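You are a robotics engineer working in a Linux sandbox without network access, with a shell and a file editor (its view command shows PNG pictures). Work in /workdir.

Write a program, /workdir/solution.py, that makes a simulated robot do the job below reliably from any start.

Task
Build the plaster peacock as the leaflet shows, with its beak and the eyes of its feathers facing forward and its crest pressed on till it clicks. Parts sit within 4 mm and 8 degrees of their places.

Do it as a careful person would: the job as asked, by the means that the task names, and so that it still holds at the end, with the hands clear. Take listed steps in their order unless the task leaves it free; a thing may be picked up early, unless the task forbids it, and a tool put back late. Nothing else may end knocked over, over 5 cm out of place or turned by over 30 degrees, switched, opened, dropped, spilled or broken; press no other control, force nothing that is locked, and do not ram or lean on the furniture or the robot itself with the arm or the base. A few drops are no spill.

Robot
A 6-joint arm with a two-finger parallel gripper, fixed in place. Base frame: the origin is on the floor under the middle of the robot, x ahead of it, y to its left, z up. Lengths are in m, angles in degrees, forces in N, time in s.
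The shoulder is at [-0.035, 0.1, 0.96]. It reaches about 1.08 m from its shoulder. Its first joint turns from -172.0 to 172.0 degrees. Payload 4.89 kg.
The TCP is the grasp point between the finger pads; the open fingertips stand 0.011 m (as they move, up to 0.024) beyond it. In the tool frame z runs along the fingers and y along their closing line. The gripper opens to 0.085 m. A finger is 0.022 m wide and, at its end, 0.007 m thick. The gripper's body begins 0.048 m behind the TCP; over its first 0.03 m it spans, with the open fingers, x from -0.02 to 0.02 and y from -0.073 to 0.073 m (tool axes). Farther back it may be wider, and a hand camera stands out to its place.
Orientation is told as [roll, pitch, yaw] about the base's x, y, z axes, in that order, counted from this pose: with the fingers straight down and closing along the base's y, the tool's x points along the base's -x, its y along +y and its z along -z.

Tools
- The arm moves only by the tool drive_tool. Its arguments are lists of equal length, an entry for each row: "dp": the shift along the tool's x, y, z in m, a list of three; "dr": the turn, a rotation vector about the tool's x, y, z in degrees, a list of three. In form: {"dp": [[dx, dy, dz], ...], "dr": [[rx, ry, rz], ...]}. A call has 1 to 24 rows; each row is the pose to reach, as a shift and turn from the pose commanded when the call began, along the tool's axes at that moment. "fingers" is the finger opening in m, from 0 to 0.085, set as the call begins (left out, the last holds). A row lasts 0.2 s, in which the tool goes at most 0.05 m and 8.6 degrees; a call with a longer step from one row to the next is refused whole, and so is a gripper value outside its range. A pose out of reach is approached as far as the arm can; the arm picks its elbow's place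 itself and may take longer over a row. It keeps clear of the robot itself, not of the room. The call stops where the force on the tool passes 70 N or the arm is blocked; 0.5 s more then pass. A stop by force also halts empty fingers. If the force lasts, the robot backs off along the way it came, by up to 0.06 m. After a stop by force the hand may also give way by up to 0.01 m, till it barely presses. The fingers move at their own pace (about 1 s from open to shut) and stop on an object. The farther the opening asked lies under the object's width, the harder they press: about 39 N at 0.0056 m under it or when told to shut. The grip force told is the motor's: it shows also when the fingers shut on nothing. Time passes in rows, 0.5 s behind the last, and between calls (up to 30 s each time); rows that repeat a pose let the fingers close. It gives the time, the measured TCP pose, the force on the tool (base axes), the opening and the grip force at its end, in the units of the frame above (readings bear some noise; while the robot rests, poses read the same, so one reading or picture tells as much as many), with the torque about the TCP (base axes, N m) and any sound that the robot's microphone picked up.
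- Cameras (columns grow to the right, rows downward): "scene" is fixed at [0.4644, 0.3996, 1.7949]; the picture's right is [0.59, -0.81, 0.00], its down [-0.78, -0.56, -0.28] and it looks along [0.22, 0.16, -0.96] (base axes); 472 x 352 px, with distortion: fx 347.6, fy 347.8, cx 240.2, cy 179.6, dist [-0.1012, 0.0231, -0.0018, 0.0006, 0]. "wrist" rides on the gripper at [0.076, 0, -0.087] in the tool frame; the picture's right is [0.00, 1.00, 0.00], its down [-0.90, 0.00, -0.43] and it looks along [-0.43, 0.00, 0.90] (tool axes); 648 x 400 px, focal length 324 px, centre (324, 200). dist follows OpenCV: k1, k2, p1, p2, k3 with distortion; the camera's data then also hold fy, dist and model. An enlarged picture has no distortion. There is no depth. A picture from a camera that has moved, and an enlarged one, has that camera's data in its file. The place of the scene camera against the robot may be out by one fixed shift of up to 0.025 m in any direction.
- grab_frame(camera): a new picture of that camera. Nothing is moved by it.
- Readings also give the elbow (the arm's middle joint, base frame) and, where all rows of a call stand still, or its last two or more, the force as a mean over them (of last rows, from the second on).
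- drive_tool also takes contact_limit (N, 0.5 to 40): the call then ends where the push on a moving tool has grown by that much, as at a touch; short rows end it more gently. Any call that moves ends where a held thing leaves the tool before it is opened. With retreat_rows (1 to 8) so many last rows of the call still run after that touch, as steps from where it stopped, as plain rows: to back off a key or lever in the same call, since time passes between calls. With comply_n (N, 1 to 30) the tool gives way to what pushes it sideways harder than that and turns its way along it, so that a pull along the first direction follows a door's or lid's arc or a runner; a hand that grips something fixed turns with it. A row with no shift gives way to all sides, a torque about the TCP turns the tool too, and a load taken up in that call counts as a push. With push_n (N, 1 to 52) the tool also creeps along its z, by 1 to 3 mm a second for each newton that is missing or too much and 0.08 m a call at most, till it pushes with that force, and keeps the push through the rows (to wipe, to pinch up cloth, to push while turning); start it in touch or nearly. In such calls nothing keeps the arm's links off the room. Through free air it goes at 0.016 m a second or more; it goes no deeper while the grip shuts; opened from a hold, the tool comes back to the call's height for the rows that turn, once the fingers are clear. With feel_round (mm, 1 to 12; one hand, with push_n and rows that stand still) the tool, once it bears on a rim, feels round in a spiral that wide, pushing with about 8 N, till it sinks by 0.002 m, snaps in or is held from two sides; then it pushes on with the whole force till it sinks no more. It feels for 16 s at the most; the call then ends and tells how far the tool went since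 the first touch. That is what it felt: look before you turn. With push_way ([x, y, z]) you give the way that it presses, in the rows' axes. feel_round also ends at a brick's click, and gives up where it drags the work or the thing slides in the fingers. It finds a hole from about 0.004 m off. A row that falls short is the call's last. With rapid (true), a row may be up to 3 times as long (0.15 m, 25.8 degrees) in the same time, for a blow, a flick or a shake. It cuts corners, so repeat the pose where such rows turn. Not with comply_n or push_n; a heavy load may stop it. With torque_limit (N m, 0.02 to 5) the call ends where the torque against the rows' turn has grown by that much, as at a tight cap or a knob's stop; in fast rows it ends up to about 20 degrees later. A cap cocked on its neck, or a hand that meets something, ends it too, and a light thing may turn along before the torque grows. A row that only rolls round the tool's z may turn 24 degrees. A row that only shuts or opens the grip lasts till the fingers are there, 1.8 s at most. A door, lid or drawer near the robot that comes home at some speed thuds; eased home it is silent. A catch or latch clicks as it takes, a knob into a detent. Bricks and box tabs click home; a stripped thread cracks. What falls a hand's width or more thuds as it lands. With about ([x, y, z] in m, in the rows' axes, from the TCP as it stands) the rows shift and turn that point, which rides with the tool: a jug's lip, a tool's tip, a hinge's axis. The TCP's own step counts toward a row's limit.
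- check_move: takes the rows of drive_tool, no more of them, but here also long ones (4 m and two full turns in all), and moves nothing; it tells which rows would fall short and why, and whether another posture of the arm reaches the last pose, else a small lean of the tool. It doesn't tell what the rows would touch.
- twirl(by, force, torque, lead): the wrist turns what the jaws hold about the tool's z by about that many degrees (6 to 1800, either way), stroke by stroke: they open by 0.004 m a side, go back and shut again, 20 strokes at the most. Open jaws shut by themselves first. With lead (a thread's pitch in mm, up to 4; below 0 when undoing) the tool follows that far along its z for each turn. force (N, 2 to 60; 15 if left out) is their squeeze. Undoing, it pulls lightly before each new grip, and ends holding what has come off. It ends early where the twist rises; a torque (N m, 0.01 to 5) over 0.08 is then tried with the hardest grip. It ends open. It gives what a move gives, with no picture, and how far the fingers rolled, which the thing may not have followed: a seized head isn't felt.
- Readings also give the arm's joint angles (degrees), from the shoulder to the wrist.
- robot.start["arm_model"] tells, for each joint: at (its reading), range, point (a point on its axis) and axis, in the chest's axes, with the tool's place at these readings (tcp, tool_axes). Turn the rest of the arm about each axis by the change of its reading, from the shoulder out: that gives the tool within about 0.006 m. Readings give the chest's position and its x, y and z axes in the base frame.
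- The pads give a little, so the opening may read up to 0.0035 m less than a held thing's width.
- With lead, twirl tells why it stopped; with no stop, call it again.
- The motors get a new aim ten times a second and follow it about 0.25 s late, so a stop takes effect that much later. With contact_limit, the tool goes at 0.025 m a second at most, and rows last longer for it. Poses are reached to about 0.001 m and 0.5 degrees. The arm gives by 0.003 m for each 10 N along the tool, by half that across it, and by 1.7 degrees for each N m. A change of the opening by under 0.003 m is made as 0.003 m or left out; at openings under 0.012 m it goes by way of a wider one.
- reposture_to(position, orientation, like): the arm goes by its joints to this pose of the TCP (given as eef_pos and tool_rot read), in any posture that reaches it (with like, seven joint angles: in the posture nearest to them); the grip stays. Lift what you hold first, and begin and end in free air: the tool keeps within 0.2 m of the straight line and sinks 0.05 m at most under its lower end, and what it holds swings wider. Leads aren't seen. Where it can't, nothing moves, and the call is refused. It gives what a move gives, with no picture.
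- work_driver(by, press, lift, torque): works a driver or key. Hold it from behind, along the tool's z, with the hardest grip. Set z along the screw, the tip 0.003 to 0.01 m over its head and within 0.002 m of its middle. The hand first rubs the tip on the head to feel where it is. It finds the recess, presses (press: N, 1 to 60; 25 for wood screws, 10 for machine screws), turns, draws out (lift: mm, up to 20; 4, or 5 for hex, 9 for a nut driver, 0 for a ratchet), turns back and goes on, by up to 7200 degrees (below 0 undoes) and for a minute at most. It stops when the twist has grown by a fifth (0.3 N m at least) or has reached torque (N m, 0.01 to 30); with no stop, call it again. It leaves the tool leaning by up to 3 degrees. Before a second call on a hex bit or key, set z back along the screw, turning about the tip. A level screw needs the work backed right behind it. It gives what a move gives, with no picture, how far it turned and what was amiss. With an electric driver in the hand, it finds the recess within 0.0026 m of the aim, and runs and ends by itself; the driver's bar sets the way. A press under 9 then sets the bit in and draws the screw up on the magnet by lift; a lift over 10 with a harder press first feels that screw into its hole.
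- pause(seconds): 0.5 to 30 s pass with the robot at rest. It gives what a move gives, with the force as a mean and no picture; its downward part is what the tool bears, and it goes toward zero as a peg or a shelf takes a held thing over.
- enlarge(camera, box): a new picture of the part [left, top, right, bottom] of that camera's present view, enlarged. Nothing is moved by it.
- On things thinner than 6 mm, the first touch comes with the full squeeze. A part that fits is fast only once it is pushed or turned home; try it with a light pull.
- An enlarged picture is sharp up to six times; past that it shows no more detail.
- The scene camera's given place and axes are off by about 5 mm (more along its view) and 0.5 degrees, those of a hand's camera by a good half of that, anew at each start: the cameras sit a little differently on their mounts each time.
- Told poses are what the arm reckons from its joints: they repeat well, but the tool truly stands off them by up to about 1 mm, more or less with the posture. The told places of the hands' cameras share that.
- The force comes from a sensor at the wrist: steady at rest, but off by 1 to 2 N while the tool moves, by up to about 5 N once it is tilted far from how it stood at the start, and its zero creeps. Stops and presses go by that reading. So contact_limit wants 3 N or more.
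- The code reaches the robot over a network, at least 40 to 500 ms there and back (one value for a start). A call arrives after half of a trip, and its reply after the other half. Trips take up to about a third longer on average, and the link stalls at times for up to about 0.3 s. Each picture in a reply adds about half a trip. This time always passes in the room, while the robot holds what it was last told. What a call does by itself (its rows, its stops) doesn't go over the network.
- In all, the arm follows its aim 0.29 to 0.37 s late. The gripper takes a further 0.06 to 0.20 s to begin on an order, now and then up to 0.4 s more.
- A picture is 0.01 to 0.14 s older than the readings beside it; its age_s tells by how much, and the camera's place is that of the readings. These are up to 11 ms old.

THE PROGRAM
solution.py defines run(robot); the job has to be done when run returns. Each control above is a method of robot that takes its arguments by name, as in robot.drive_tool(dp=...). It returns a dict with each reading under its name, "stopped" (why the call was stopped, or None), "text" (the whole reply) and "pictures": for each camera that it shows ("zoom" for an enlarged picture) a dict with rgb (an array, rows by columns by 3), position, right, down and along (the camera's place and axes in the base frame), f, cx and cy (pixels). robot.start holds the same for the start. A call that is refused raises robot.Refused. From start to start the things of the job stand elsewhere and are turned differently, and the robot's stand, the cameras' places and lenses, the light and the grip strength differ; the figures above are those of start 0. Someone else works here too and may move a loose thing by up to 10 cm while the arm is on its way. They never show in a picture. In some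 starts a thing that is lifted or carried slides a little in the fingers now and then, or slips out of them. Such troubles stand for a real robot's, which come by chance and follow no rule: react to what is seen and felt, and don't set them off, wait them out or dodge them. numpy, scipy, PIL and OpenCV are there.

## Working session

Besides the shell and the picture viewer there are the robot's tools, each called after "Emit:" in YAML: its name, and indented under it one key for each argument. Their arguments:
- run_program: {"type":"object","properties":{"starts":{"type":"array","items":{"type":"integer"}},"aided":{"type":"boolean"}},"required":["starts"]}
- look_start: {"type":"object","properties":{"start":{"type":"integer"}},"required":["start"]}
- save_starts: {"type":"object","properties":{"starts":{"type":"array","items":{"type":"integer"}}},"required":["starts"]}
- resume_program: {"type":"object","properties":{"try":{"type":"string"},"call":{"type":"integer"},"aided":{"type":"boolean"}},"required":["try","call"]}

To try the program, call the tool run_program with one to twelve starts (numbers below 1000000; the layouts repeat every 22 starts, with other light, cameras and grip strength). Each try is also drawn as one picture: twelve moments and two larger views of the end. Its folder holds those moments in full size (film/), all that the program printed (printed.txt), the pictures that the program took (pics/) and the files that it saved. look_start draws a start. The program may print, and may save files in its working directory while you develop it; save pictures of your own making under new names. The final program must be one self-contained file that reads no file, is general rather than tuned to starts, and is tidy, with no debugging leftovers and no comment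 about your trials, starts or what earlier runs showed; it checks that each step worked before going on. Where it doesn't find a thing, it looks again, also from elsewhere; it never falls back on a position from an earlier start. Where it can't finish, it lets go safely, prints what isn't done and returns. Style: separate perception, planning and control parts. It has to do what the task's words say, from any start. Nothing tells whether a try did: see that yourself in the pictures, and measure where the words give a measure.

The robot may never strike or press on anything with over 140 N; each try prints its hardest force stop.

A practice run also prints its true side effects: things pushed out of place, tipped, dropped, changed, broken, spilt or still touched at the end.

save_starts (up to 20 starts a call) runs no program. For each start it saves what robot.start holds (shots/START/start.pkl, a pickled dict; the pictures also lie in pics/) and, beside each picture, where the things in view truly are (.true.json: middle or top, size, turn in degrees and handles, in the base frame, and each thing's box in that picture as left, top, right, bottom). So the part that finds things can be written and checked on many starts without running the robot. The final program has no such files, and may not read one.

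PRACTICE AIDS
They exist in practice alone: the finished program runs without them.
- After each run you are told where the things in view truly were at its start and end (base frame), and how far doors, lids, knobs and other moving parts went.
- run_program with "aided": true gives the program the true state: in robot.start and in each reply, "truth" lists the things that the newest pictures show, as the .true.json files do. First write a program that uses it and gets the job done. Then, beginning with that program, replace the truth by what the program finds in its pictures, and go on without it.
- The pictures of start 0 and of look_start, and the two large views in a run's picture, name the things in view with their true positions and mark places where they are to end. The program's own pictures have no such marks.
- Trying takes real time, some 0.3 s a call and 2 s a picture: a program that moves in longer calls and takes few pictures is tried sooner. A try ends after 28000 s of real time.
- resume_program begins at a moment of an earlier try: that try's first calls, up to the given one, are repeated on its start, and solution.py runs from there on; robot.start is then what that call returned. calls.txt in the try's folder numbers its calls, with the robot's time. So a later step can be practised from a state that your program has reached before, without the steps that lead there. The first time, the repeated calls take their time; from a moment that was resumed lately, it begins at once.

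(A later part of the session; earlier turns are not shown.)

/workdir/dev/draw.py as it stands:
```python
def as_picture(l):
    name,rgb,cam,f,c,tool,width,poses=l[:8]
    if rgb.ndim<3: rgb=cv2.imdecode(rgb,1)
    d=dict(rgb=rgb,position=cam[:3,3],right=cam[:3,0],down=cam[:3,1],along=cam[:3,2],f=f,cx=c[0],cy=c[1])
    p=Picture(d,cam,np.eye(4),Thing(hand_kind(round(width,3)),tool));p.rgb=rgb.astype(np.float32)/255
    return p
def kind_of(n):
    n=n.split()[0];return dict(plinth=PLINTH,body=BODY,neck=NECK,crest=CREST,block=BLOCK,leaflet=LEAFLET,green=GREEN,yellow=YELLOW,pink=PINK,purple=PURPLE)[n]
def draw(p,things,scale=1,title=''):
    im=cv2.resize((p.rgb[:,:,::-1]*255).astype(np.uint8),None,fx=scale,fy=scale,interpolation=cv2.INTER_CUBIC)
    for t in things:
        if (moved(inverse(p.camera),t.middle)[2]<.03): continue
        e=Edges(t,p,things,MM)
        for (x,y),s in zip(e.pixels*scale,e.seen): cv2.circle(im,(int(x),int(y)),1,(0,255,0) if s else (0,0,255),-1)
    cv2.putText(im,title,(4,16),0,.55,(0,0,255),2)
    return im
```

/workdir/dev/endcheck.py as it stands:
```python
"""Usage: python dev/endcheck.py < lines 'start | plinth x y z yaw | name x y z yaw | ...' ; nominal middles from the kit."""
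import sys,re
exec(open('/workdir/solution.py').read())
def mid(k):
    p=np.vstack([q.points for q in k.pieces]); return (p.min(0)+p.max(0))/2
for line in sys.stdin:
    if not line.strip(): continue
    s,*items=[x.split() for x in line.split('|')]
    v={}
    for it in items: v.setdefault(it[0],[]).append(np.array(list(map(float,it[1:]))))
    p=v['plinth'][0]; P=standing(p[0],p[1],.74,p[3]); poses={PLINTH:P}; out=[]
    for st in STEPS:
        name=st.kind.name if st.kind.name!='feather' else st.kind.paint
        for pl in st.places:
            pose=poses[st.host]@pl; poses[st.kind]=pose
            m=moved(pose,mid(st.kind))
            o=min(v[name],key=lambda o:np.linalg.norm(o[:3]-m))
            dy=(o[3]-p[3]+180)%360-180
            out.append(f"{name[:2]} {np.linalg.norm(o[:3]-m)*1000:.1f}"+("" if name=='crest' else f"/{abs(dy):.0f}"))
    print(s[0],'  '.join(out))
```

Emit:
run_program:
  starts: [1024,1025,1026,1027,1028,1029,1030,1031,1032,1033]

```text
start 1024: the program ran to its end; ended at 865 s after 455 calls; force stops 0; side effects: none; picture: runs/048_start1024/film.png
truly, at the start (base frame, m): peacock plinth middle [0.543, 0.687, 0.788], turned 12.0 degrees; peacock body middle [0.45, 0.893, 0.761], turned 28.0 degrees; peacock neck middle [0.817, 0.494, 0.784], turned -109.0 degrees; green tail feather middle [0.3, 0.828, 0.81], turned -24.0 degrees; yellow tail feather middle [0.742, 0.455, 0.81], turned -46.0 degrees; pink tail feather middle [0.191, 0.878, 0.81], turned -24.0 degrees; purple tail feather middle [0.784, 0.412, 0.81], turned -46.0 degrees; pink tail feather middle [0.7, 0.498, 0.81], turned -46.0 degrees; yellow tail feather middle [0.355, 0.803, 0.81], turned -24.0 degrees; green tail feather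 middle [0.246, 0.853, 0.81], turned -24.0 degrees; peacock crest middle [0.443, 0.549, 0.749], turned -1.0 degrees; drying block middle [0.721, 0.476, 0.755], turned -46.0 degrees
truly, at the end (base frame, m): peacock plinth middle [0.42, 0.661, 0.788], turned -13.0 degrees; peacock body middle [0.417, 0.65, 0.784], turned -13.0 degrees; peacock neck middle [0.413, 0.634, 0.832], turned -13.0 degrees; green tail feather middle [0.514, 0.683, 0.821], turned -13.0 degrees; yellow tail feather middle [0.493, 0.688, 0.848], turned -13.0 degrees; pink tail feather middle [0.464, 0.694, 0.866], turned -13.0 degrees; purple tail feather middle [0.43, 0.702, 0.872], turned -13.0 degrees; pink tail feather middle [0.394, 0.71, 0.866], turned -13.0 degrees; yellow tail feather middle [0.366, 0.717, 0.848], turned -13.0 degrees; green tail feather middle [0.345, 0.722, 0.821], turned -13.0 degrees; peacock crest middle [0.414, 0.639, 0.879], turned -14.0 degrees
Trouble: the plinth is not where it was.
The peacock is built.

start 1025: the program ran to its end; ended at 970 s after 448 calls; force stops 0; side effects: none; picture: runs/048_start1025/film.png
truly, at the start (base frame, m): peacock plinth middle [0.504, 0.593, 0.788], turned 53.0 degrees; peacock body middle [0.245, 0.672, 0.761], turned 18.0 degrees; peacock neck middle [0.75, 0.269, 0.784], turned -110.0 degrees; green tail feather middle [0.328, 0.76, 0.81], turned -66.0 degrees; yellow tail feather middle [0.672, 0.394, 0.81], turned -21.0 degrees; pink tail feather middle [0.279, 0.87, 0.81], turned -66.0 degrees; purple tail feather middle [0.728, 0.373, 0.81], turned -21.0 degrees; pink tail feather middle [0.616, 0.416, 0.81], turned -21.0 degrees; yellow tail feather middle [0.352, 0.705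, 0.81], turned -66.0 degrees; green tail feather middle [0.304, 0.815, 0.81], turned -66.0 degrees; peacock crest middle [0.902, 0.508, 0.749], turned 162.0 degrees; drying block middle [0.644, 0.405, 0.755], turned -21.0 degrees
truly, at the end (base frame, m): peacock plinth middle [0.549, 0.607, 0.788], turned 112.0 degrees; peacock body middle [0.559, 0.612, 0.784], turned 113.0 degrees; peacock neck middle [0.575, 0.618, 0.832], turned 113.0 degrees; green tail feather middle [0.542, 0.512, 0.821], turned 112.0 degrees; yellow tail feather middle [0.485, 0.652, 0.848], turned 112.0 degrees; pink tail feather middle [0.496, 0.625, 0.866], turned 112.0 degrees; purple tail feather middle [0.51, 0.592, 0.872], turned 113.0 degrees; pink tail feather middle [0.523, 0.558, 0.866], turned 112.0 degrees; yellow tail feather middle [0.535, 0.531, 0.848], turned 112.0 degrees; green tail feather middle [0.477, 0.672, 0.821], turned 112.0 degrees; peacock crest middle [0.569, 0.616, 0.879], turned -85.0 degrees
The peacock is built.

start 1026: the program ran to its end; ended at 1178 s after 509 calls; force stops 0; side effects: none; picture: runs/048_start1026/film.png
truly, at the start (base frame, m): peacock plinth middle [0.531, 0.759, 0.788], turned -43.0 degrees; peacock body middle [0.39, 0.696, 0.761], turned 78.0 degrees; peacock neck middle [0.718, 0.476, 0.784], turned -110.0 degrees; green tail feather middle [0.291, 0.848, 0.81], turned -30.0 degrees; yellow tail feather middle [0.78, 0.547, 0.81], turned -49.0 degrees; pink tail feather middle [0.187, 0.907, 0.81], turned -30.0 degrees; purple tail feather middle [0.82, 0.502, 0.81], turned -49.0 degrees; pink tail feather middle [0.74, 0.592, 0.81], turned -49.0 degrees; yellow tail feather middle [0.343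, 0.818, 0.81], turned -30.0 degrees; green tail feather middle [0.239, 0.877, 0.81], turned -30.0 degrees; peacock crest middle [0.652, 0.683, 0.749], turned -8.0 degrees
truly, at the end (base frame, m): peacock plinth middle [0.547, 0.626, 0.788], turned -44.0 degrees; peacock body middle [0.539, 0.618, 0.784], turned -44.0 degrees; peacock neck middle [0.527, 0.606, 0.832], turned -44.0 degrees; green tail feather middle [0.512, 0.715, 0.821], turned -44.0 degrees; yellow tail feather middle [0.529, 0.702, 0.848], turned -44.0 degrees; pink tail feather middle [0.55, 0.681, 0.866], turned -44.0 degrees; purple tail feather middle [0.575, 0.656, 0.872], turned -43.0 degrees; pink tail feather middle [0.602, 0.632, 0.866], turned -44.0 degrees; yellow tail feather middle [0.623, 0.612, 0.848], turned -44.0 degrees; green tail feather middle [0.638, 0.597, 0.821], turned -44.0 degrees; peacock crest middle [0.531, 0.61, 0.879], turned -6.0 degrees
The peacock is built.

start 1027: the program ran to its end; ended at 754 s after 386 calls; force stops 0; side effects: none; picture: runs/048_start1027/film.png
truly, at the start (base frame, m): peacock plinth middle [0.519, 0.585, 0.788], turned 70.0 degrees; peacock body middle [0.612, 0.397, 0.761], turned -13.0 degrees; peacock neck middle [0.562, 0.32, 0.784], turned -84.0 degrees; green tail feather middle [0.277, 0.698, 0.81], turned -78.0 degrees; yellow tail feather middle [0.754, 0.416, 0.81], turned -40.0 degrees; pink tail feather middle [0.252, 0.815, 0.81], turned -78.0 degrees; purple tail feather middle [0.8, 0.377, 0.81], turned -40.0 degrees; pink tail feather middle [0.707, 0.454, 0.81], turned -40.0 degrees; yellow tail feather middle [0.29, 0.639, 0.81], turned -78.0 degrees; green tail feather middle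 [0.264, 0.756, 0.81], turned -78.0 degrees; peacock crest middle [0.632, 0.265, 0.749], turned -85.0 degrees; drying block middle [0.73, 0.435, 0.755], turned -40.0 degrees
truly, at the end (base frame, m): peacock plinth middle [0.49, 0.557, 0.788], turned 90.0 degrees; peacock body middle [0.502, 0.556, 0.784], turned 91.0 degrees; peacock neck middle [0.519, 0.557, 0.832], turned 92.0 degrees; green tail feather middle [0.449, 0.47, 0.821], turned 90.0 degrees; yellow tail feather middle [0.448, 0.622, 0.848], turned 90.0 degrees; pink tail feather middle [0.449, 0.593, 0.866], turned 90.0 degrees; purple tail feather middle [0.449, 0.557, 0.872], turned 90.0 degrees; pink tail feather middle [0.448, 0.521, 0.866], turned 90.0 degrees; yellow tail feather middle [0.448, 0.492, 0.848], turned 90.0 degrees; green tail feather middle [0.448, 0.643, 0.821], turned 90.0 degrees; peacock crest middle [0.513, 0.557, 0.879], turned -172.0 degrees
The peacock is built.

start 1028: the program ran to its end; ended at 784 s after 382 calls; force stops 0; side effects: none; picture: runs/048_start1028/film.png
truly, at the start (base frame, m): peacock plinth middle [0.541, 0.62, 0.788], turned 55.0 degrees; peacock body middle [0.253, 0.725, 0.761], turned -165.0 degrees; peacock neck middle [0.828, 0.453, 0.784], turned 36.0 degrees; green tail feather middle [0.373, 0.788, 0.81], turned -32.0 degrees; yellow tail feather middle [0.762, 0.374, 0.81], turned -28.0 degrees; pink tail feather middle [0.271, 0.851, 0.81], turned -32.0 degrees; purple tail feather middle [0.815, 0.346, 0.81], turned -28.0 degrees; pink tail feather middle [0.709, 0.402, 0.81], turned -28.0 degrees; yellow tail feather middle [0.424, 0.757, 0.81], turned -32.0 degrees; green tail feather middle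 [0.322, 0.82, 0.81], turned -32.0 degrees; peacock crest middle [0.512, 0.413, 0.749], turned -75.0 degrees; drying block middle [0.735, 0.388, 0.755], turned -28.0 degrees
truly, at the end (base frame, m): peacock plinth middle [0.51, 0.56, 0.788], turned 95.0 degrees; peacock body middle [0.522, 0.561, 0.784], turned 95.0 degrees; peacock neck middle [0.539, 0.563, 0.832], turned 94.0 degrees; green tail feather middle [0.461, 0.643, 0.821], turned 95.0 degrees; yellow tail feather middle [0.463, 0.621, 0.848], turned 95.0 degrees; pink tail feather middle [0.472, 0.521, 0.866], turned 95.0 degrees; purple tail feather middle [0.469, 0.557, 0.872], turned 95.0 degrees; pink tail feather middle [0.466, 0.592, 0.866], turned 95.0 degrees; yellow tail feather middle [0.474, 0.492, 0.848], turned 95.0 degrees; green tail feather middle [0.476, 0.471, 0.821], turned 95.0 degrees; peacock crest middle [0.533, 0.563, 0.879], turned -71.0 degrees
The peacock is built.

start 1029: the program ran to its end; ended at 745 s after 399 calls; force stops 0; side effects: none; picture: runs/048_start1029/film.png
truly, at the start (base frame, m): peacock plinth middle [0.555, 0.551, 0.788], turned 33.0 degrees; peacock body middle [0.285, 0.698, 0.761], turned 30.0 degrees; peacock neck middle [0.75, 0.522, 0.784], turned -69.0 degrees; green tail feather middle [0.406, 0.788, 0.81], turned -49.0 degrees; yellow tail feather middle [0.737, 0.344, 0.81], turned -64.0 degrees; pink tail feather middle [0.327, 0.879, 0.81], turned -49.0 degrees; purple tail feather middle [0.763, 0.29, 0.81], turned -64.0 degrees; pink tail feather middle [0.711, 0.398, 0.81], turned -64.0 degrees; yellow tail feather middle [0.445, 0.743, 0.81], turned -49.0 degrees; green tail feather middle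 [0.367, 0.834, 0.81], turned -49.0 degrees; peacock crest middle [0.622, 0.317, 0.749], turned 168.0 degrees
truly, at the end (base frame, m): peacock plinth middle [0.526, 0.521, 0.788], turned -7.0 degrees; peacock body middle [0.525, 0.509, 0.784], turned -7.0 degrees; peacock neck middle [0.523, 0.492, 0.832], turned -7.0 degrees; green tail feather middle [0.617, 0.552, 0.821], turned -7.0 degrees; yellow tail feather middle [0.596, 0.555, 0.848], turned -7.0 degrees; pink tail feather middle [0.567, 0.558, 0.866], turned -7.0 degrees; purple tail feather middle [0.531, 0.563, 0.872], turned -7.0 degrees; pink tail feather middle [0.496, 0.567, 0.866], turned -7.0 degrees; yellow tail feather middle [0.467, 0.57, 0.848], turned -7.0 degrees; green tail feather middle [0.446, 0.573, 0.821], turned -7.0 degrees; peacock crest middle [0.523, 0.498, 0.879], turned 74.0 degrees
The peacock is built.

start 1030: the program ran to its end; ended at 1231 s after 554 calls; force stops 0; side effects: none; picture: runs/048_start1030/film.png
truly, at the start (base frame, m): peacock plinth middle [0.565, 0.684, 0.788], turned -44.0 degrees; peacock body middle [0.378, 0.625, 0.761], turned 76.0 degrees; peacock neck middle [0.497, 0.537, 0.784], turned -110.0 degrees; green tail feather middle [0.332, 0.794, 0.81], turned -44.0 degrees; yellow tail feather middle [0.802, 0.537, 0.81], turned -14.0 degrees; pink tail feather middle [0.246, 0.878, 0.81], turned -44.0 degrees; purple tail feather middle [0.86, 0.522, 0.81], turned -14.0 degrees; pink tail feather middle [0.744, 0.552, 0.81], turned -14.0 degrees; yellow tail feather middle [0.375, 0.752, 0.81], turned -44.0 degrees; green tail feather middle [0.289, 0.836, 0.81], turned -44.0 degrees; peacock crest middle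 [0.588, 0.416, 0.749], turned -18.0 degrees
truly, at the end (base frame, m): peacock plinth middle [0.492, 0.64, 0.788], turned 175.0 degrees; peacock body middle [0.493, 0.652, 0.784], turned 177.0 degrees; peacock neck middle [0.493, 0.669, 0.832], turned 177.0 degrees; green tail feather middle [0.402, 0.604, 0.821], turned 175.0 degrees; yellow tail feather middle [0.553, 0.593, 0.848], turned 175.0 degrees; pink tail feather middle [0.524, 0.595, 0.866], turned 175.0 degrees; purple tail feather middle [0.488, 0.598, 0.872], turned 176.0 degrees; pink tail feather middle [0.453, 0.603, 0.866], turned 176.0 degrees; yellow tail feather middle [0.423, 0.603, 0.848], turned 175.0 degrees; green tail feather middle [0.574, 0.592, 0.821], turned 175.0 degrees; peacock crest middle [0.493, 0.663, 0.879], turned 129.0 degrees
The body has been moved.
Trouble: the neck has slipped out of the fingers.
The peacock is built.

start 1031: the program ran to its end; ended at 833 s after 406 calls; force stops 0; side effects: none; picture: runs/048_start1031/film.png
truly, at the start (base frame, m): peacock plinth middle [0.618, 0.511, 0.788], turned -127.0 degrees; peacock body middle [0.507, 0.368, 0.761], turned 3.0 degrees; peacock neck middle [0.393, 0.427, 0.784], turned 3.0 degrees; green tail feather middle [0.392, 0.713, 0.81], turned -62.0 degrees; yellow tail feather middle [0.735, 0.234, 0.81], turned -35.0 degrees; pink tail feather middle [0.334, 0.818, 0.81], turned -62.0 degrees; purple tail feather middle [0.785, 0.2, 0.81], turned -35.0 degrees; pink tail feather middle [0.686, 0.268, 0.81], turned -35.0 degrees; yellow tail feather middle [0.42, 0.66, 0.81], turned -62.0 degrees; green tail feather middle [0.363, 0.766, 0.81], turned -62.0 degrees; peacock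 crest middle [0.785, 0.51, 0.749], turned -41.0 degrees; drying block middle [0.711, 0.251, 0.755], turned -35.0 degrees
truly, at the end (base frame, m): peacock plinth middle [0.574, 0.497, 0.788], turned -177.0 degrees; peacock body middle [0.573, 0.508, 0.784], turned -177.0 degrees; peacock neck middle [0.572, 0.525, 0.832], turned -177.0 degrees; green tail feather middle [0.662, 0.46, 0.821], turned -177.0 degrees; yellow tail feather middle [0.641, 0.459, 0.848], turned -177.0 degrees; pink tail feather middle [0.54, 0.454, 0.866], turned -177.0 degrees; purple tail feather middle [0.576, 0.453, 0.872], turned -176.0 degrees; pink tail feather middle [0.612, 0.457, 0.866], turned -177.0 degrees; yellow tail feather middle [0.511, 0.452, 0.848], turned -177.0 degrees; green tail feather middle [0.49, 0.45, 0.821], turned -177.0 degrees; peacock crest middle [0.573, 0.519, 0.879], turned 171.0 degrees
The peacock is built.

start 1032: the program ran to its end; ended at 2200 s after 966 calls; force stops 0; side effects: none; picture: runs/048_start1032/film.png
truly, at the start (base frame, m): peacock plinth middle [0.54, 0.655, 0.788], turned 52.0 degrees; peacock body middle [0.507, 0.849, 0.761], turned -171.0 degrees; peacock neck middle [0.505, 0.48, 0.784], turned -160.0 degrees; green tail feather middle [0.346, 0.827, 0.81], turned -26.0 degrees; yellow tail feather middle [0.761, 0.462, 0.81], turned -45.0 degrees; pink tail feather middle [0.238, 0.88, 0.81], turned -26.0 degrees; purple tail feather middle [0.803, 0.42, 0.81], turned -45.0 degrees; pink tail feather middle [0.718, 0.504, 0.81], turned -45.0 degrees; yellow tail feather middle [0.4, 0.801, 0.81], turned -26.0 degrees; green tail feather middle [0.292, 0.853, 0.81], turned -26.0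 degrees; peacock crest middle [0.715, 0.37, 0.749], turned 147.0 degrees
truly, at the end (base frame, m): peacock plinth middle [0.469, 0.637, 0.788], turned -17.0 degrees; peacock body middle [0.465, 0.626, 0.784], turned -15.0 degrees; peacock neck middle [0.461, 0.609, 0.832], turned -15.0 degrees; green tail feather middle [0.398, 0.703, 0.821], turned -17.0 degrees; yellow tail feather middle [0.418, 0.694, 0.848], turned -17.0 degrees; pink tail feather middle [0.447, 0.688, 0.866], turned -17.0 degrees; purple tail feather middle [0.481, 0.676, 0.872], turned -17.0 degrees; pink tail feather middle [0.515, 0.668, 0.866], turned -17.0 degrees; yellow tail feather middle [0.543, 0.659, 0.848], turned -17.0 degrees; green tail feather middle [0.564, 0.652, 0.821], turned -17.0 degrees; peacock crest middle [0.462, 0.615, 0.879], turned 118.0 degrees
Trouble: the pink feather is hard to make out in the fingers.
Trouble: the pink feather is hard to make out in the fingers.
Trouble: the pink feather is not to be seen in the block.
The pink feather is no longer in its seat.
Trouble: no pink feather is to be seen.
Trouble: no pink feather is to be seen.
Trouble: no pink feather is to be seen.
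Trouble: no pink feather is to be seen.
The peacock is built.

start 1033: the program ran to its end; ended at 845 s after 391 calls; force stops 0; side effects: none; picture: runs/048_start1033/film.png
truly, at the start (base frame, m): peacock plinth middle [0.454, 0.628, 0.788], turned -149.0 degrees; peacock body middle [0.169, 0.762, 0.761], turned -98.0 degrees; peacock neck middle [0.75, 0.268, 0.784], turned -50.0 degrees; green tail feather middle [0.307, 0.835, 0.81], turned -32.0 degrees; yellow tail feather middle [0.717, 0.498, 0.81], turned -32.0 degrees; pink tail feather middle [0.205, 0.898, 0.81], turned -32.0 degrees; purple tail feather middle [0.768, 0.467, 0.81], turned -32.0 degrees; pink tail feather middle [0.666, 0.53, 0.81], turned -32.0 degrees; yellow tail feather middle [0.358, 0.803, 0.81], turned -32.0 degrees; green tail feather middle [0.256, 0.866, 0.81], turned -32.0 degrees; peacock crest middle [0.511, 0.398, 0.749], turned 0.0 degrees
truly, at the end (base frame, m): peacock plinth middle [0.44, 0.614, 0.788], turned -170.0 degrees; peacock body middle [0.438, 0.625, 0.784], turned -170.0 degrees; peacock neck middle [0.435, 0.641, 0.832], turned -170.0 degrees; green tail feather middle [0.362, 0.557, 0.821], turned -170.0 degrees; yellow tail feather middle [0.511, 0.584, 0.848], turned -170.0 degrees; pink tail feather middle [0.412, 0.566, 0.866], turned -170.0 degrees; purple tail feather middle [0.447, 0.572, 0.872], turned -170.0 degrees; pink tail feather middle [0.483, 0.579, 0.866], turned -170.0 degrees; yellow tail feather middle [0.383, 0.561, 0.848], turned -170.0 degrees; green tail feather middle [0.532, 0.587, 0.821], turned -170.0 degrees; peacock crest middle [0.436, 0.635, 0.879], turned -170.0 degrees
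The peacock is built.
```

```bash
cd /workdir && cmp solution.py /tmp/final_047.py && cmp solution.py runs/048_start1032/solution.py && echo "same file" ; export OMP_NUM_THREADS=1; python dev/endcheck.py <<'E'
1024|plinth 0.42 0.661 0.788 -13|body 0.417 0.65 0.784 -13|neck 0.413 0.634 0.832 -13|green 0.514 0.683 0.821 -13|yellow 0.493 0.688 0.848 -13|pink 0.464 0.694 0.866 -13|purple 0.43 0.702 0.872 -13|pink 0.394 0.71 0.866 -13|yellow 0.366 0.717 0.848 -13|green 0.345 0.722 0.821 -13|crest 0.414 0.639 0.879 -14
1025|plinth 0.549 0.607 0.788 112|body 0.559 0.612 0.784 113|neck 0.575 0.618 0.832 113|green 0.542 0.512 0.821 112|yellow 0.485 0.652 0.848 112|pink 0.496 0.625 0.866 112|purple 0.51 0.592 0.872 113|pink 0.523 0.558 0.866 112|yellow 0.535 0.531 0.848 112|green 0.477 0.672 0.821 112|crest 0.569 0.616 0.879 -85
1026|plinth 0.547 0.626 0.788 -44|body 0.539 0.618 0.784 -44|neck 0.527 0.606 0.832 -44|green 0.512 0.715 0.821 -44|yellow 0.529 0.702 0.848 -44|pink 0.55 0.681 0.866 -44|purple 0.575 0.656 0.872 -43|pink 0.602 0.632 0.866 -44|yellow 0.623 0.612 0.848 -44|green 0.638 0.597 0.821 -44|crest 0.531 0.61 0.879 -6
1027|plinth 0.49 0.557 0.788 90|body 0.502 0.556 0.784 91|neck 0.519 0.557 0.832 92|green 0.449 0.47 0.821 90|yellow 0.448 0.622 0.848 90|pink 0.449 0.593 0.866 90|purple 0.449 0.557 0.872 90|pink 0.448 0.521 0.866 90|yellow 0.448 0.492 0.848 90|green 0.448 0.643 0.821 90|crest 0.513 0.557 0.879 -172
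1028|plinth 0.51 0.56 0.788 95|body 0.522 0.561 0.784 95|neck 0.539 0.563 0.832 94|green 0.461 0.643 0.821 95|yellow 0.463 0.621 0.848 95|pink 0.472 0.521 0.866 95|purple 0.469 0.557 0.872 95|pink 0.466 0.592 0.866 95|yellow 0.474 0.492 0.848 95|green 0.476 0.471 0.821 95|crest 0.533 0.563 0.879 -71
1029|plinth 0.526 0.521 0.788 -7|body 0.525 0.509 0.784 -7|neck 0.523 0.492 0.832 -7|green 0.617 0.552 0.821 -7|yellow 0.596 0.555 0.848 -7|pink 0.567 0.558 0.866 -7|purple 0.531 0.563 0.872 -7|pink 0.496 0.567 0.866 -7|yellow 0.467 0.57 0.848 -7|green 0.446 0.573 0.821 -7|crest 0.523 0.498 0.879 74
1030|plinth 0.492 0.64 0.788 175|body 0.493 0.652 0.784 177|neck 0.493 0.669 0.832 177|green 0.402 0.604 0.821 175|yellow 0.553 0.593 0.848 175|pink 0.524 0.595 0.866 175|purple 0.488 0.598 0.872 176|pink 0.453 0.603 0.866 176|yellow 0.423 0.603 0.848 175|green 0.574 0.592 0.821 175|crest 0.493 0.663 0.879 129
1031|plinth 0.574 0.497 0.788 -177|body 0.573 0.508 0.784 -177|neck 0.572 0.525 0.832 -177|green 0.662 0.46 0.821 -177|yellow 0.641 0.459 0.848 -177|pink 0.54 0.454 0.866 -177|purple 0.576 0.453 0.872 -176|pink 0.612 0.457 0.866 -177|yellow 0.511 0.452 0.848 -177|green 0.49 0.45 0.821 -177|crest 0.573 0.519 0.879 171
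1032|plinth 0.469 0.637 0.788 -17|body 0.465 0.626 0.784 -15|neck 0.461 0.609 0.832 -15|green 0.398 0.703 0.821 -17|yellow 0.418 0.694 0.848 -17|pink 0.447 0.688 0.866 -17|purple 0.481 0.676 0.872 -17|pink 0.515 0.668 0.866 -17|yellow 0.543 0.659 0.848 -17|green 0.564 0.652 0.821 -17|crest 0.462 0.615 0.879 118
1033|plinth 0.44 0.614 0.788 -170|body 0.438 0.625 0.784 -170|neck 0.435 0.641 0.832 -170|green 0.362 0.557 0.821 -170|yellow 0.511 0.584 0.848 -170|pink 0.412 0.566 0.866 -170|purple 0.447 0.572 0.872 -170|pink 0.483 0.579 0.866 -170|yellow 0.383 0.561 0.848 -170|green 0.532 0.587 0.821 -170|crest 0.436 0.635 0.879 -170
E
head -5 runs/048_start1032/calls.txt | cut -c1-250; ls runs/048_start1032/pics | wc -l; ls runs/048_start1032/pics | head; cat dev/show2.py; cat dev/debug.py
```

```text
same file
1024 gr 2.9/0  gr 2.8/0  ye 2.6/0  ye 2.6/0  pi 2.8/0  pi 2.0/0  pu 0.7/0  bo 0.9/0  ne 1.5/0  cr 0.9
1025 gr 2.1/0  gr 3.2/0  ye 2.5/0  ye 3.0/0  pi 2.3/0  pi 3.1/0  pu 0.7/1  bo 1.3/1  ne 1.1/1  cr 1.4
1026 gr 3.5/0  gr 2.2/0  ye 3.0/0  ye 2.1/0  pi 2.5/0  pi 2.1/0  pu 0.9/1  bo 0.9/0  ne 1.1/0  cr 0.6
1027 gr 3.0/0  gr 2.3/0  ye 2.3/0  ye 2.3/0  pi 2.5/0  pi 2.6/0  pu 0.7/0  bo 1.1/1  ne 0.7/2  cr 0.1
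1028 gr 2.2/0  gr 2.9/0  ye 1.9/0  ye 2.2/0  pi 2.1/0  pi 2.3/0  pu 0.8/0  bo 0.5/0  ne 0.8/1  cr 1.0
1029 gr 2.2/0  gr 2.6/0  ye 1.9/0  ye 2.6/0  pi 1.9/0  pi 2.7/0  pu 0.7/0  bo 0.7/0  ne 0.9/0  cr 0.3
1030 gr 2.4/0  gr 3.3/0  ye 2.2/0  ye 3.0/0  pi 2.3/0  pi 2.5/1  pu 0.6/1  bo 0.5/2  ne 1.7/2  cr 1.0
1031 gr 2.3/0  gr 2.6/0  ye 2.2/0  ye 2.5/0  pi 2.4/0  pi 2.7/0  pu 2.4/1  bo 1.2/0  ne 1.3/0  cr 1.0
1032 gr 3.1/0  gr 2.6/0  ye 3.4/0  ye 2.0/0  pi 2.5/0  pi 2.0/0  pu 0.9/0  bo 0.8/2  ne 0.8/2  cr 0.3
1033 gr 2.4/0  gr 2.9/0  ye 2.0/0  ye 2.7/0  pi 2.8/0  pi 2.5/0  pu 1.0/0  bo 1.0/0  ne 1.7/0  cr 1.7
1 3.6 s drive_tool
2 4.0 s enlarge
3 7.1 s drive_tool
4 7.4 s enlarge
5 10.6 s drive_tool
816
000_scene.json
000_scene.png
000_wrist.json
000_wrist.png
002_zoom.json
002_zoom.png
005_zoom.json
005_zoom.png
007_zoom.json
007_zoom.png
exec(open('/workdir/dev/load.py').read());exec(open('/workdir/dev/draw.py').read())
ims=[]
for a in sys.argv[1:]:
    d,ii=a.split(':');log=pickle.load(open(glob.glob(f'runs/{d}*/log.pkl')[0] if '_' not in d else f'runs/{d}/log.pkl','rb'))
    for i in ii.split(','):
        raw=i.endswith('r');i=int(i.rstrip('r'))
        ims.append(draw(as_picture(log[i]),[] if raw else [Thing(kind_of(n),p) for n,p in log[i][7]],1,f'{d} {i} {log[i][0]}'))
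cv2.imwrite('m0.png',mont(ims,3 if len(ims)!=4 else 2))


import pickle as _pk,time as _tm,sys as _sys,traceback as _tb
np.set_printoptions(precision=1,suppress=True,linewidth=200)
SC=np.array([1e3]*3+[1]*3);LOG=[];RIGS=[];T0=_tm.time();REC=[];CALLS=[0]
def D(*a): print('%4.0f c%d'%(_tm.time()-T0,CALLS[0]),*a,file=open('debug.txt','a'))
def wrap(owner,name):
    def deco(f):
        old=getattr(owner,name) if owner else globals()[name]
        new=lambda *a,**k: f(old,*a,**k)
        setattr(owner,name,new) if owner else globals().__setitem__(name,new)
    return deco
def caller(n=3): return _sys._getframe(n).f_code.co_name
@wrap(Rig,'__init__')
def _(old,s,robot):
    class R:
        start=robot.start;Refused=robot.Refused
        def __getattr__(_,n): return getattr(robot,n)
        def enlarge(_,**k):
            r=robot.enlarge(**k);TRUTH.append(r.get('truth'));return r
    old(s,R());RIGS.append(s)
TRUTH=[]
def terr(t,i):
    T=TRUTH[i]
    if not T: return ''
    T=T.get('things',T) if isinstance(T,dict) else T
    if isinstance(T,dict): T=[x for v in T.values() for x in (v['things'] if isinstance(v,dict) else v)]
    c=[x for x in T if t.kind.name in x['name']]
    if not c: return ''
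    x=min(c,key=lambda x:np.linalg.norm(x['centre']-t.middle))
    return f" TRUE {(x['centre']-t.middle)@t.pose[:3,:3]*1e3} tilt {x['tilt']}/{lean(t.pose[:3,2]):.1f}"

@wrap(Rig,'look')
def _(old,s,points=None):
    p=old(s,points);CALLS[0]+=1
    LOG.append((caller(),cv2.imencode('.png',(p.rgb*255+.5).astype(np.uint8))[1],p.camera,p.f,p.centre,s.arm.pose,s.arm.width,[(str(t),t.pose) for t in s.world.things],p.told));p.index=len(LOG)-1
    return p
@wrap(Arm,'note')
def _(old,s,reply):
    if not hasattr(s,'pose'): return old(s,reply)
    CALLS[0]+=1
    extra=[l for l in reply['text'].split('\n') if l and not l.startswith(('clock','eef','tool','joint','elbow','chest','ft_','force','gripper','finger','mean force'))]
    extra=[l for l in extra if any(w in l.lower() for w in ('sound','click','thud','crack','left','short','hear','block'))]
    if extra: D('      SAYS',[l[:140] for l in extra])
    return old(s,reply)
@wrap(None,'recognise')
def _(old,kind,picture,point,level,others):
    t,sc=old(kind,picture,point,level,others);REC.append((picture.index,str(t),point,level,[(str(o),o.pose) for o in others]))
    if sc<.8 and sc>.55 or t.pose[2,2]<.9 and sc>.55: D(f'  #{picture.index} recognise {t} {sc:.2f} at {t.middle*1e3} yaw {heading(t.pose[:,0]):.0f} up {t.pose[2,2]:.2f}')
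    return t,sc
@wrap(None,'recognise_fallen')
def _(old,kind,pictures,point,others):
    t,sc=old(kind,pictures,point,others)
    for p in pictures: LOG[p.index]=LOG[p.index][:7]+([(str(t),t.pose)]+LOG[p.index][7],)+LOG[p.index][8:]
    D(f'  #{[p.index for p in pictures]} FALLEN {t} {sc:.2f} from {point*1e3} at {t.middle*1e3} yaw {heading(t.pose[:,0]):.0f} up {t.pose[2,:3]}',terr(t,pictures[-1].index))
    return t,sc
def fitlog(name,pics):
    @wrap(None,name)
    def _(old,t,*a,**k):
        p0=t.pose;m=old(t,*a,**k);pp=a[pics];pp=pp if isinstance(pp,list) else [pp]
        for p in pp if caller() not in('refine','seat_in_blocks') and not(caller()=='judge' and not any(t.seat.place is q for q in PLACES)) else []: LOG[p.index]=LOG[p.index][:7]+([(str(t),t.pose)]+[(str(o),p.load.get(o,o).pose) for o in RIGS[0].world.things if o is not t and not(o.kind is t.kind and gap(o.pose,p0)[0]<.004)],)+LOG[p.index][8:]
        ref=t.home() if name=='fit_seated' else p0
        if caller() not in('refine','seat_in_blocks') and not(caller()=='judge' and not any(t.seat.place is q for q in PLACES)): D(f'    #{[p.index for p in pp]} {name} {t} {m.share:.2f}/{m.expected}',untwist(inverse(ref)@t.pose)*SC,terr(t,pp[-1].index))
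        return m
fitlog('on_table',0);fitlog('in_block',0);fitlog('fit_seated',0);fitlog('fit_held',1)
@wrap(Rig,'nose')
def _(old,s,tool,stride,limit):
    r=old(s,tool,stride,limit);f=_sys._getframe(2);f=f.f_back if f.f_code.co_name in('lower','rise_from_rim') else f
    if 'seat' in f.f_locals and s.held:
        h=f.f_locals['seat'].pose@f.f_locals['spin'];D('    nose',limit,r,'off',untwist(inverse(h)@s.held.pose)*SC,'F',s.arm.force@h[:3,:3],'sq %.0f'%s.arm.squeeze)
    elif r: D('    nose',caller(),limit,'touched; short by',untwist(inverse(tool)@s.arm.pose)*SC,'F',s.arm.force)
    return r
@wrap(Arm,'follow')
def _(old,s,poses,**k):
    r=old(s,poses,**k)
    if not r and not k and gap(s.pose,poses[-1])[0]>2.5*MM: D('    SHORT',caller(),len(poses),untwist(inverse(poses[-1])@s.pose)*SC,joints_for(s.pose,50))
    return r
@wrap(Scout,'review')
def _(old,s,t):
    old(s,t);D('  review',t,untwist(inverse(t.seat.pose)@t.pose)*SC,terr(t,len(LOG)-1))
@wrap(Hands,'close_on')
def _(old,s,t,g):
    try: old(s,t,g)
    finally: D('  close_on',t,'cost %.2f'%g.cost,'tool',untwist(g.tool@turn('x',180))*SC,'w %.1f/%.1f'%(s.arm.width*1e3,g.width*1e3),'sq %.0f'%s.arm.squeeze)
@wrap(Hands,'take')
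def _(old,s,t,seats,k): D('TAKE',t,len(seats),t.middle*1e3);old(s,t,seats,k)
@wrap(Hands,'put')
def _(old,s,seats,k): D('PUT',s.rig.held,len(seats));old(s,seats,k)
@wrap(Hands,'slide_plinth')
def _(old,s,g,poses): D('SLIDE',untwist(poses[0])*SC,untwist(poses[-1])*SC);old(s,g,poses)
@wrap(Job,'take_stock')
def _(old,s): D('STOCK');old(s);D('  missing',[k.paint for k in s.scout.missing()],'blocks',len(s.world.all_of(BLOCK)),'corr',untwist(s.rig.arm.correction)*SC)
@wrap(Trouble,'__init__')
def _(old,s,*a):
    old(s,*a)
    if a[0] not in ('a pose is out of reach','no free path'): D('TROUBLE',*a)
@wrap(None,'run')
def _(old,robot):
    try: old(robot)
    finally:
        w=RIGS[0].world;D('END')
        _pk.dump(TRUTH,open('truth.pkl','wb'));_pk.dump(LOG,open('log.pkl','wb'));_pk.dump((REC,[(str(t),t.pose) for t in w.things],w.level,np.packbits(w.table.usable),np.packbits(w.table.outline),RIGS[0].arm.correction),open('world.pkl','wb'))
Job.MOST_TROUBLES=4
STATES={};PLACES=[p for st in STEPS for p in st.places]
@wrap(Job,'advance')
def _(old,s,step):
    w=s.world
    if not s.rig.held:
        ix=lambda p:next((i for i,q in enumerate(PLACES) if q is p),p)
        STATES[CALLS[0]]=([(str(t),t.pose,t.seat and (w.things.index(t.seat.host) if t.seat.host in w.things else -1,ix(t.seat.place),t.seat.depth)) for t in w.things],w.level,np.packbits(w.table.usable),np.packbits(w.table.outline),s.rig.arm.correction,s.rig.arm.mount,s.scout.azimuth,s.site_ready)
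        _pk.dump(STATES,open('states.pkl','wb'))
    old(s,step)
```

View /workdir/runs/048_start1032/film.png

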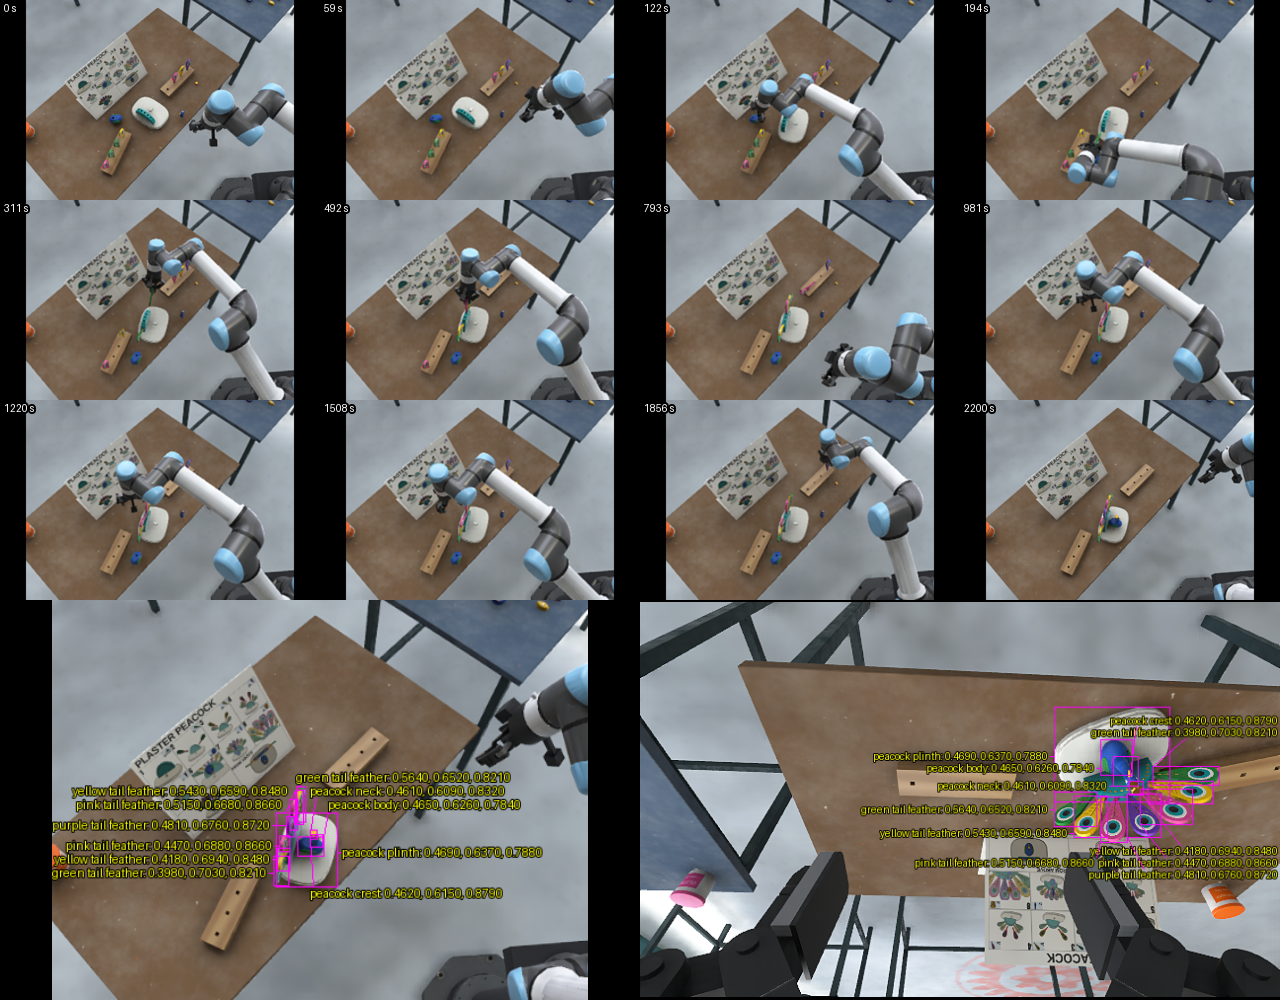

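```bash
cd /workdir && cat > dev/sheet.py <<'E'
import sys,glob,cv2,numpy as np,os
run,a,b=sys.argv[1],int(sys.argv[2]),int(sys.argv[3]); cols=int(sys.argv[4]) if len(sys.argv)>4 else 6; step=int(sys.argv[5]) if len(sys.argv)>5 else 1
fs=[f for f in sorted(glob.glob(f'runs/{run}/pics/*.png'),key=lambda f:int(os.path.basename(f).split('_')[0])) if a<=int(os.path.basename(f).split('_')[0])<=b][::step]
W=1500//cols;H=int(W*.66);ims=[]
for f in fs:
    im=cv2.imread(f);s=min(W/im.shape[1],H/im.shape[0]);im=cv2.resize(im,None,fx=s,fy=s,interpolation=cv2.INTER_AREA)
    c=np.zeros((H,W,3),np.uint8);c[:min(H,im.shape[0]),:min(W,im.shape[1])]=im[:H,:W];cv2.putText(c,os.path.basename(f).split('_')[0],(3,14),0,.5,(0,255,255),1);ims.append(c)
while len(ims)%cols: ims.append(np.zeros((H,W,3),np.uint8))
cv2.imwrite('m0.png',np.vstack([np.hstack(ims[i:i+cols]) for i in range(0,len(ims),cols)]));print(len(fs))
E
awk '$2>=480 && $2<=960' runs/048_start1032/calls.txt | sed -n '1p;$p'; python dev/sheet.py 048_start1032 225 365 7
```

```text
227 482.2 s drive_tool
449 959.4 s enlarge
55
```

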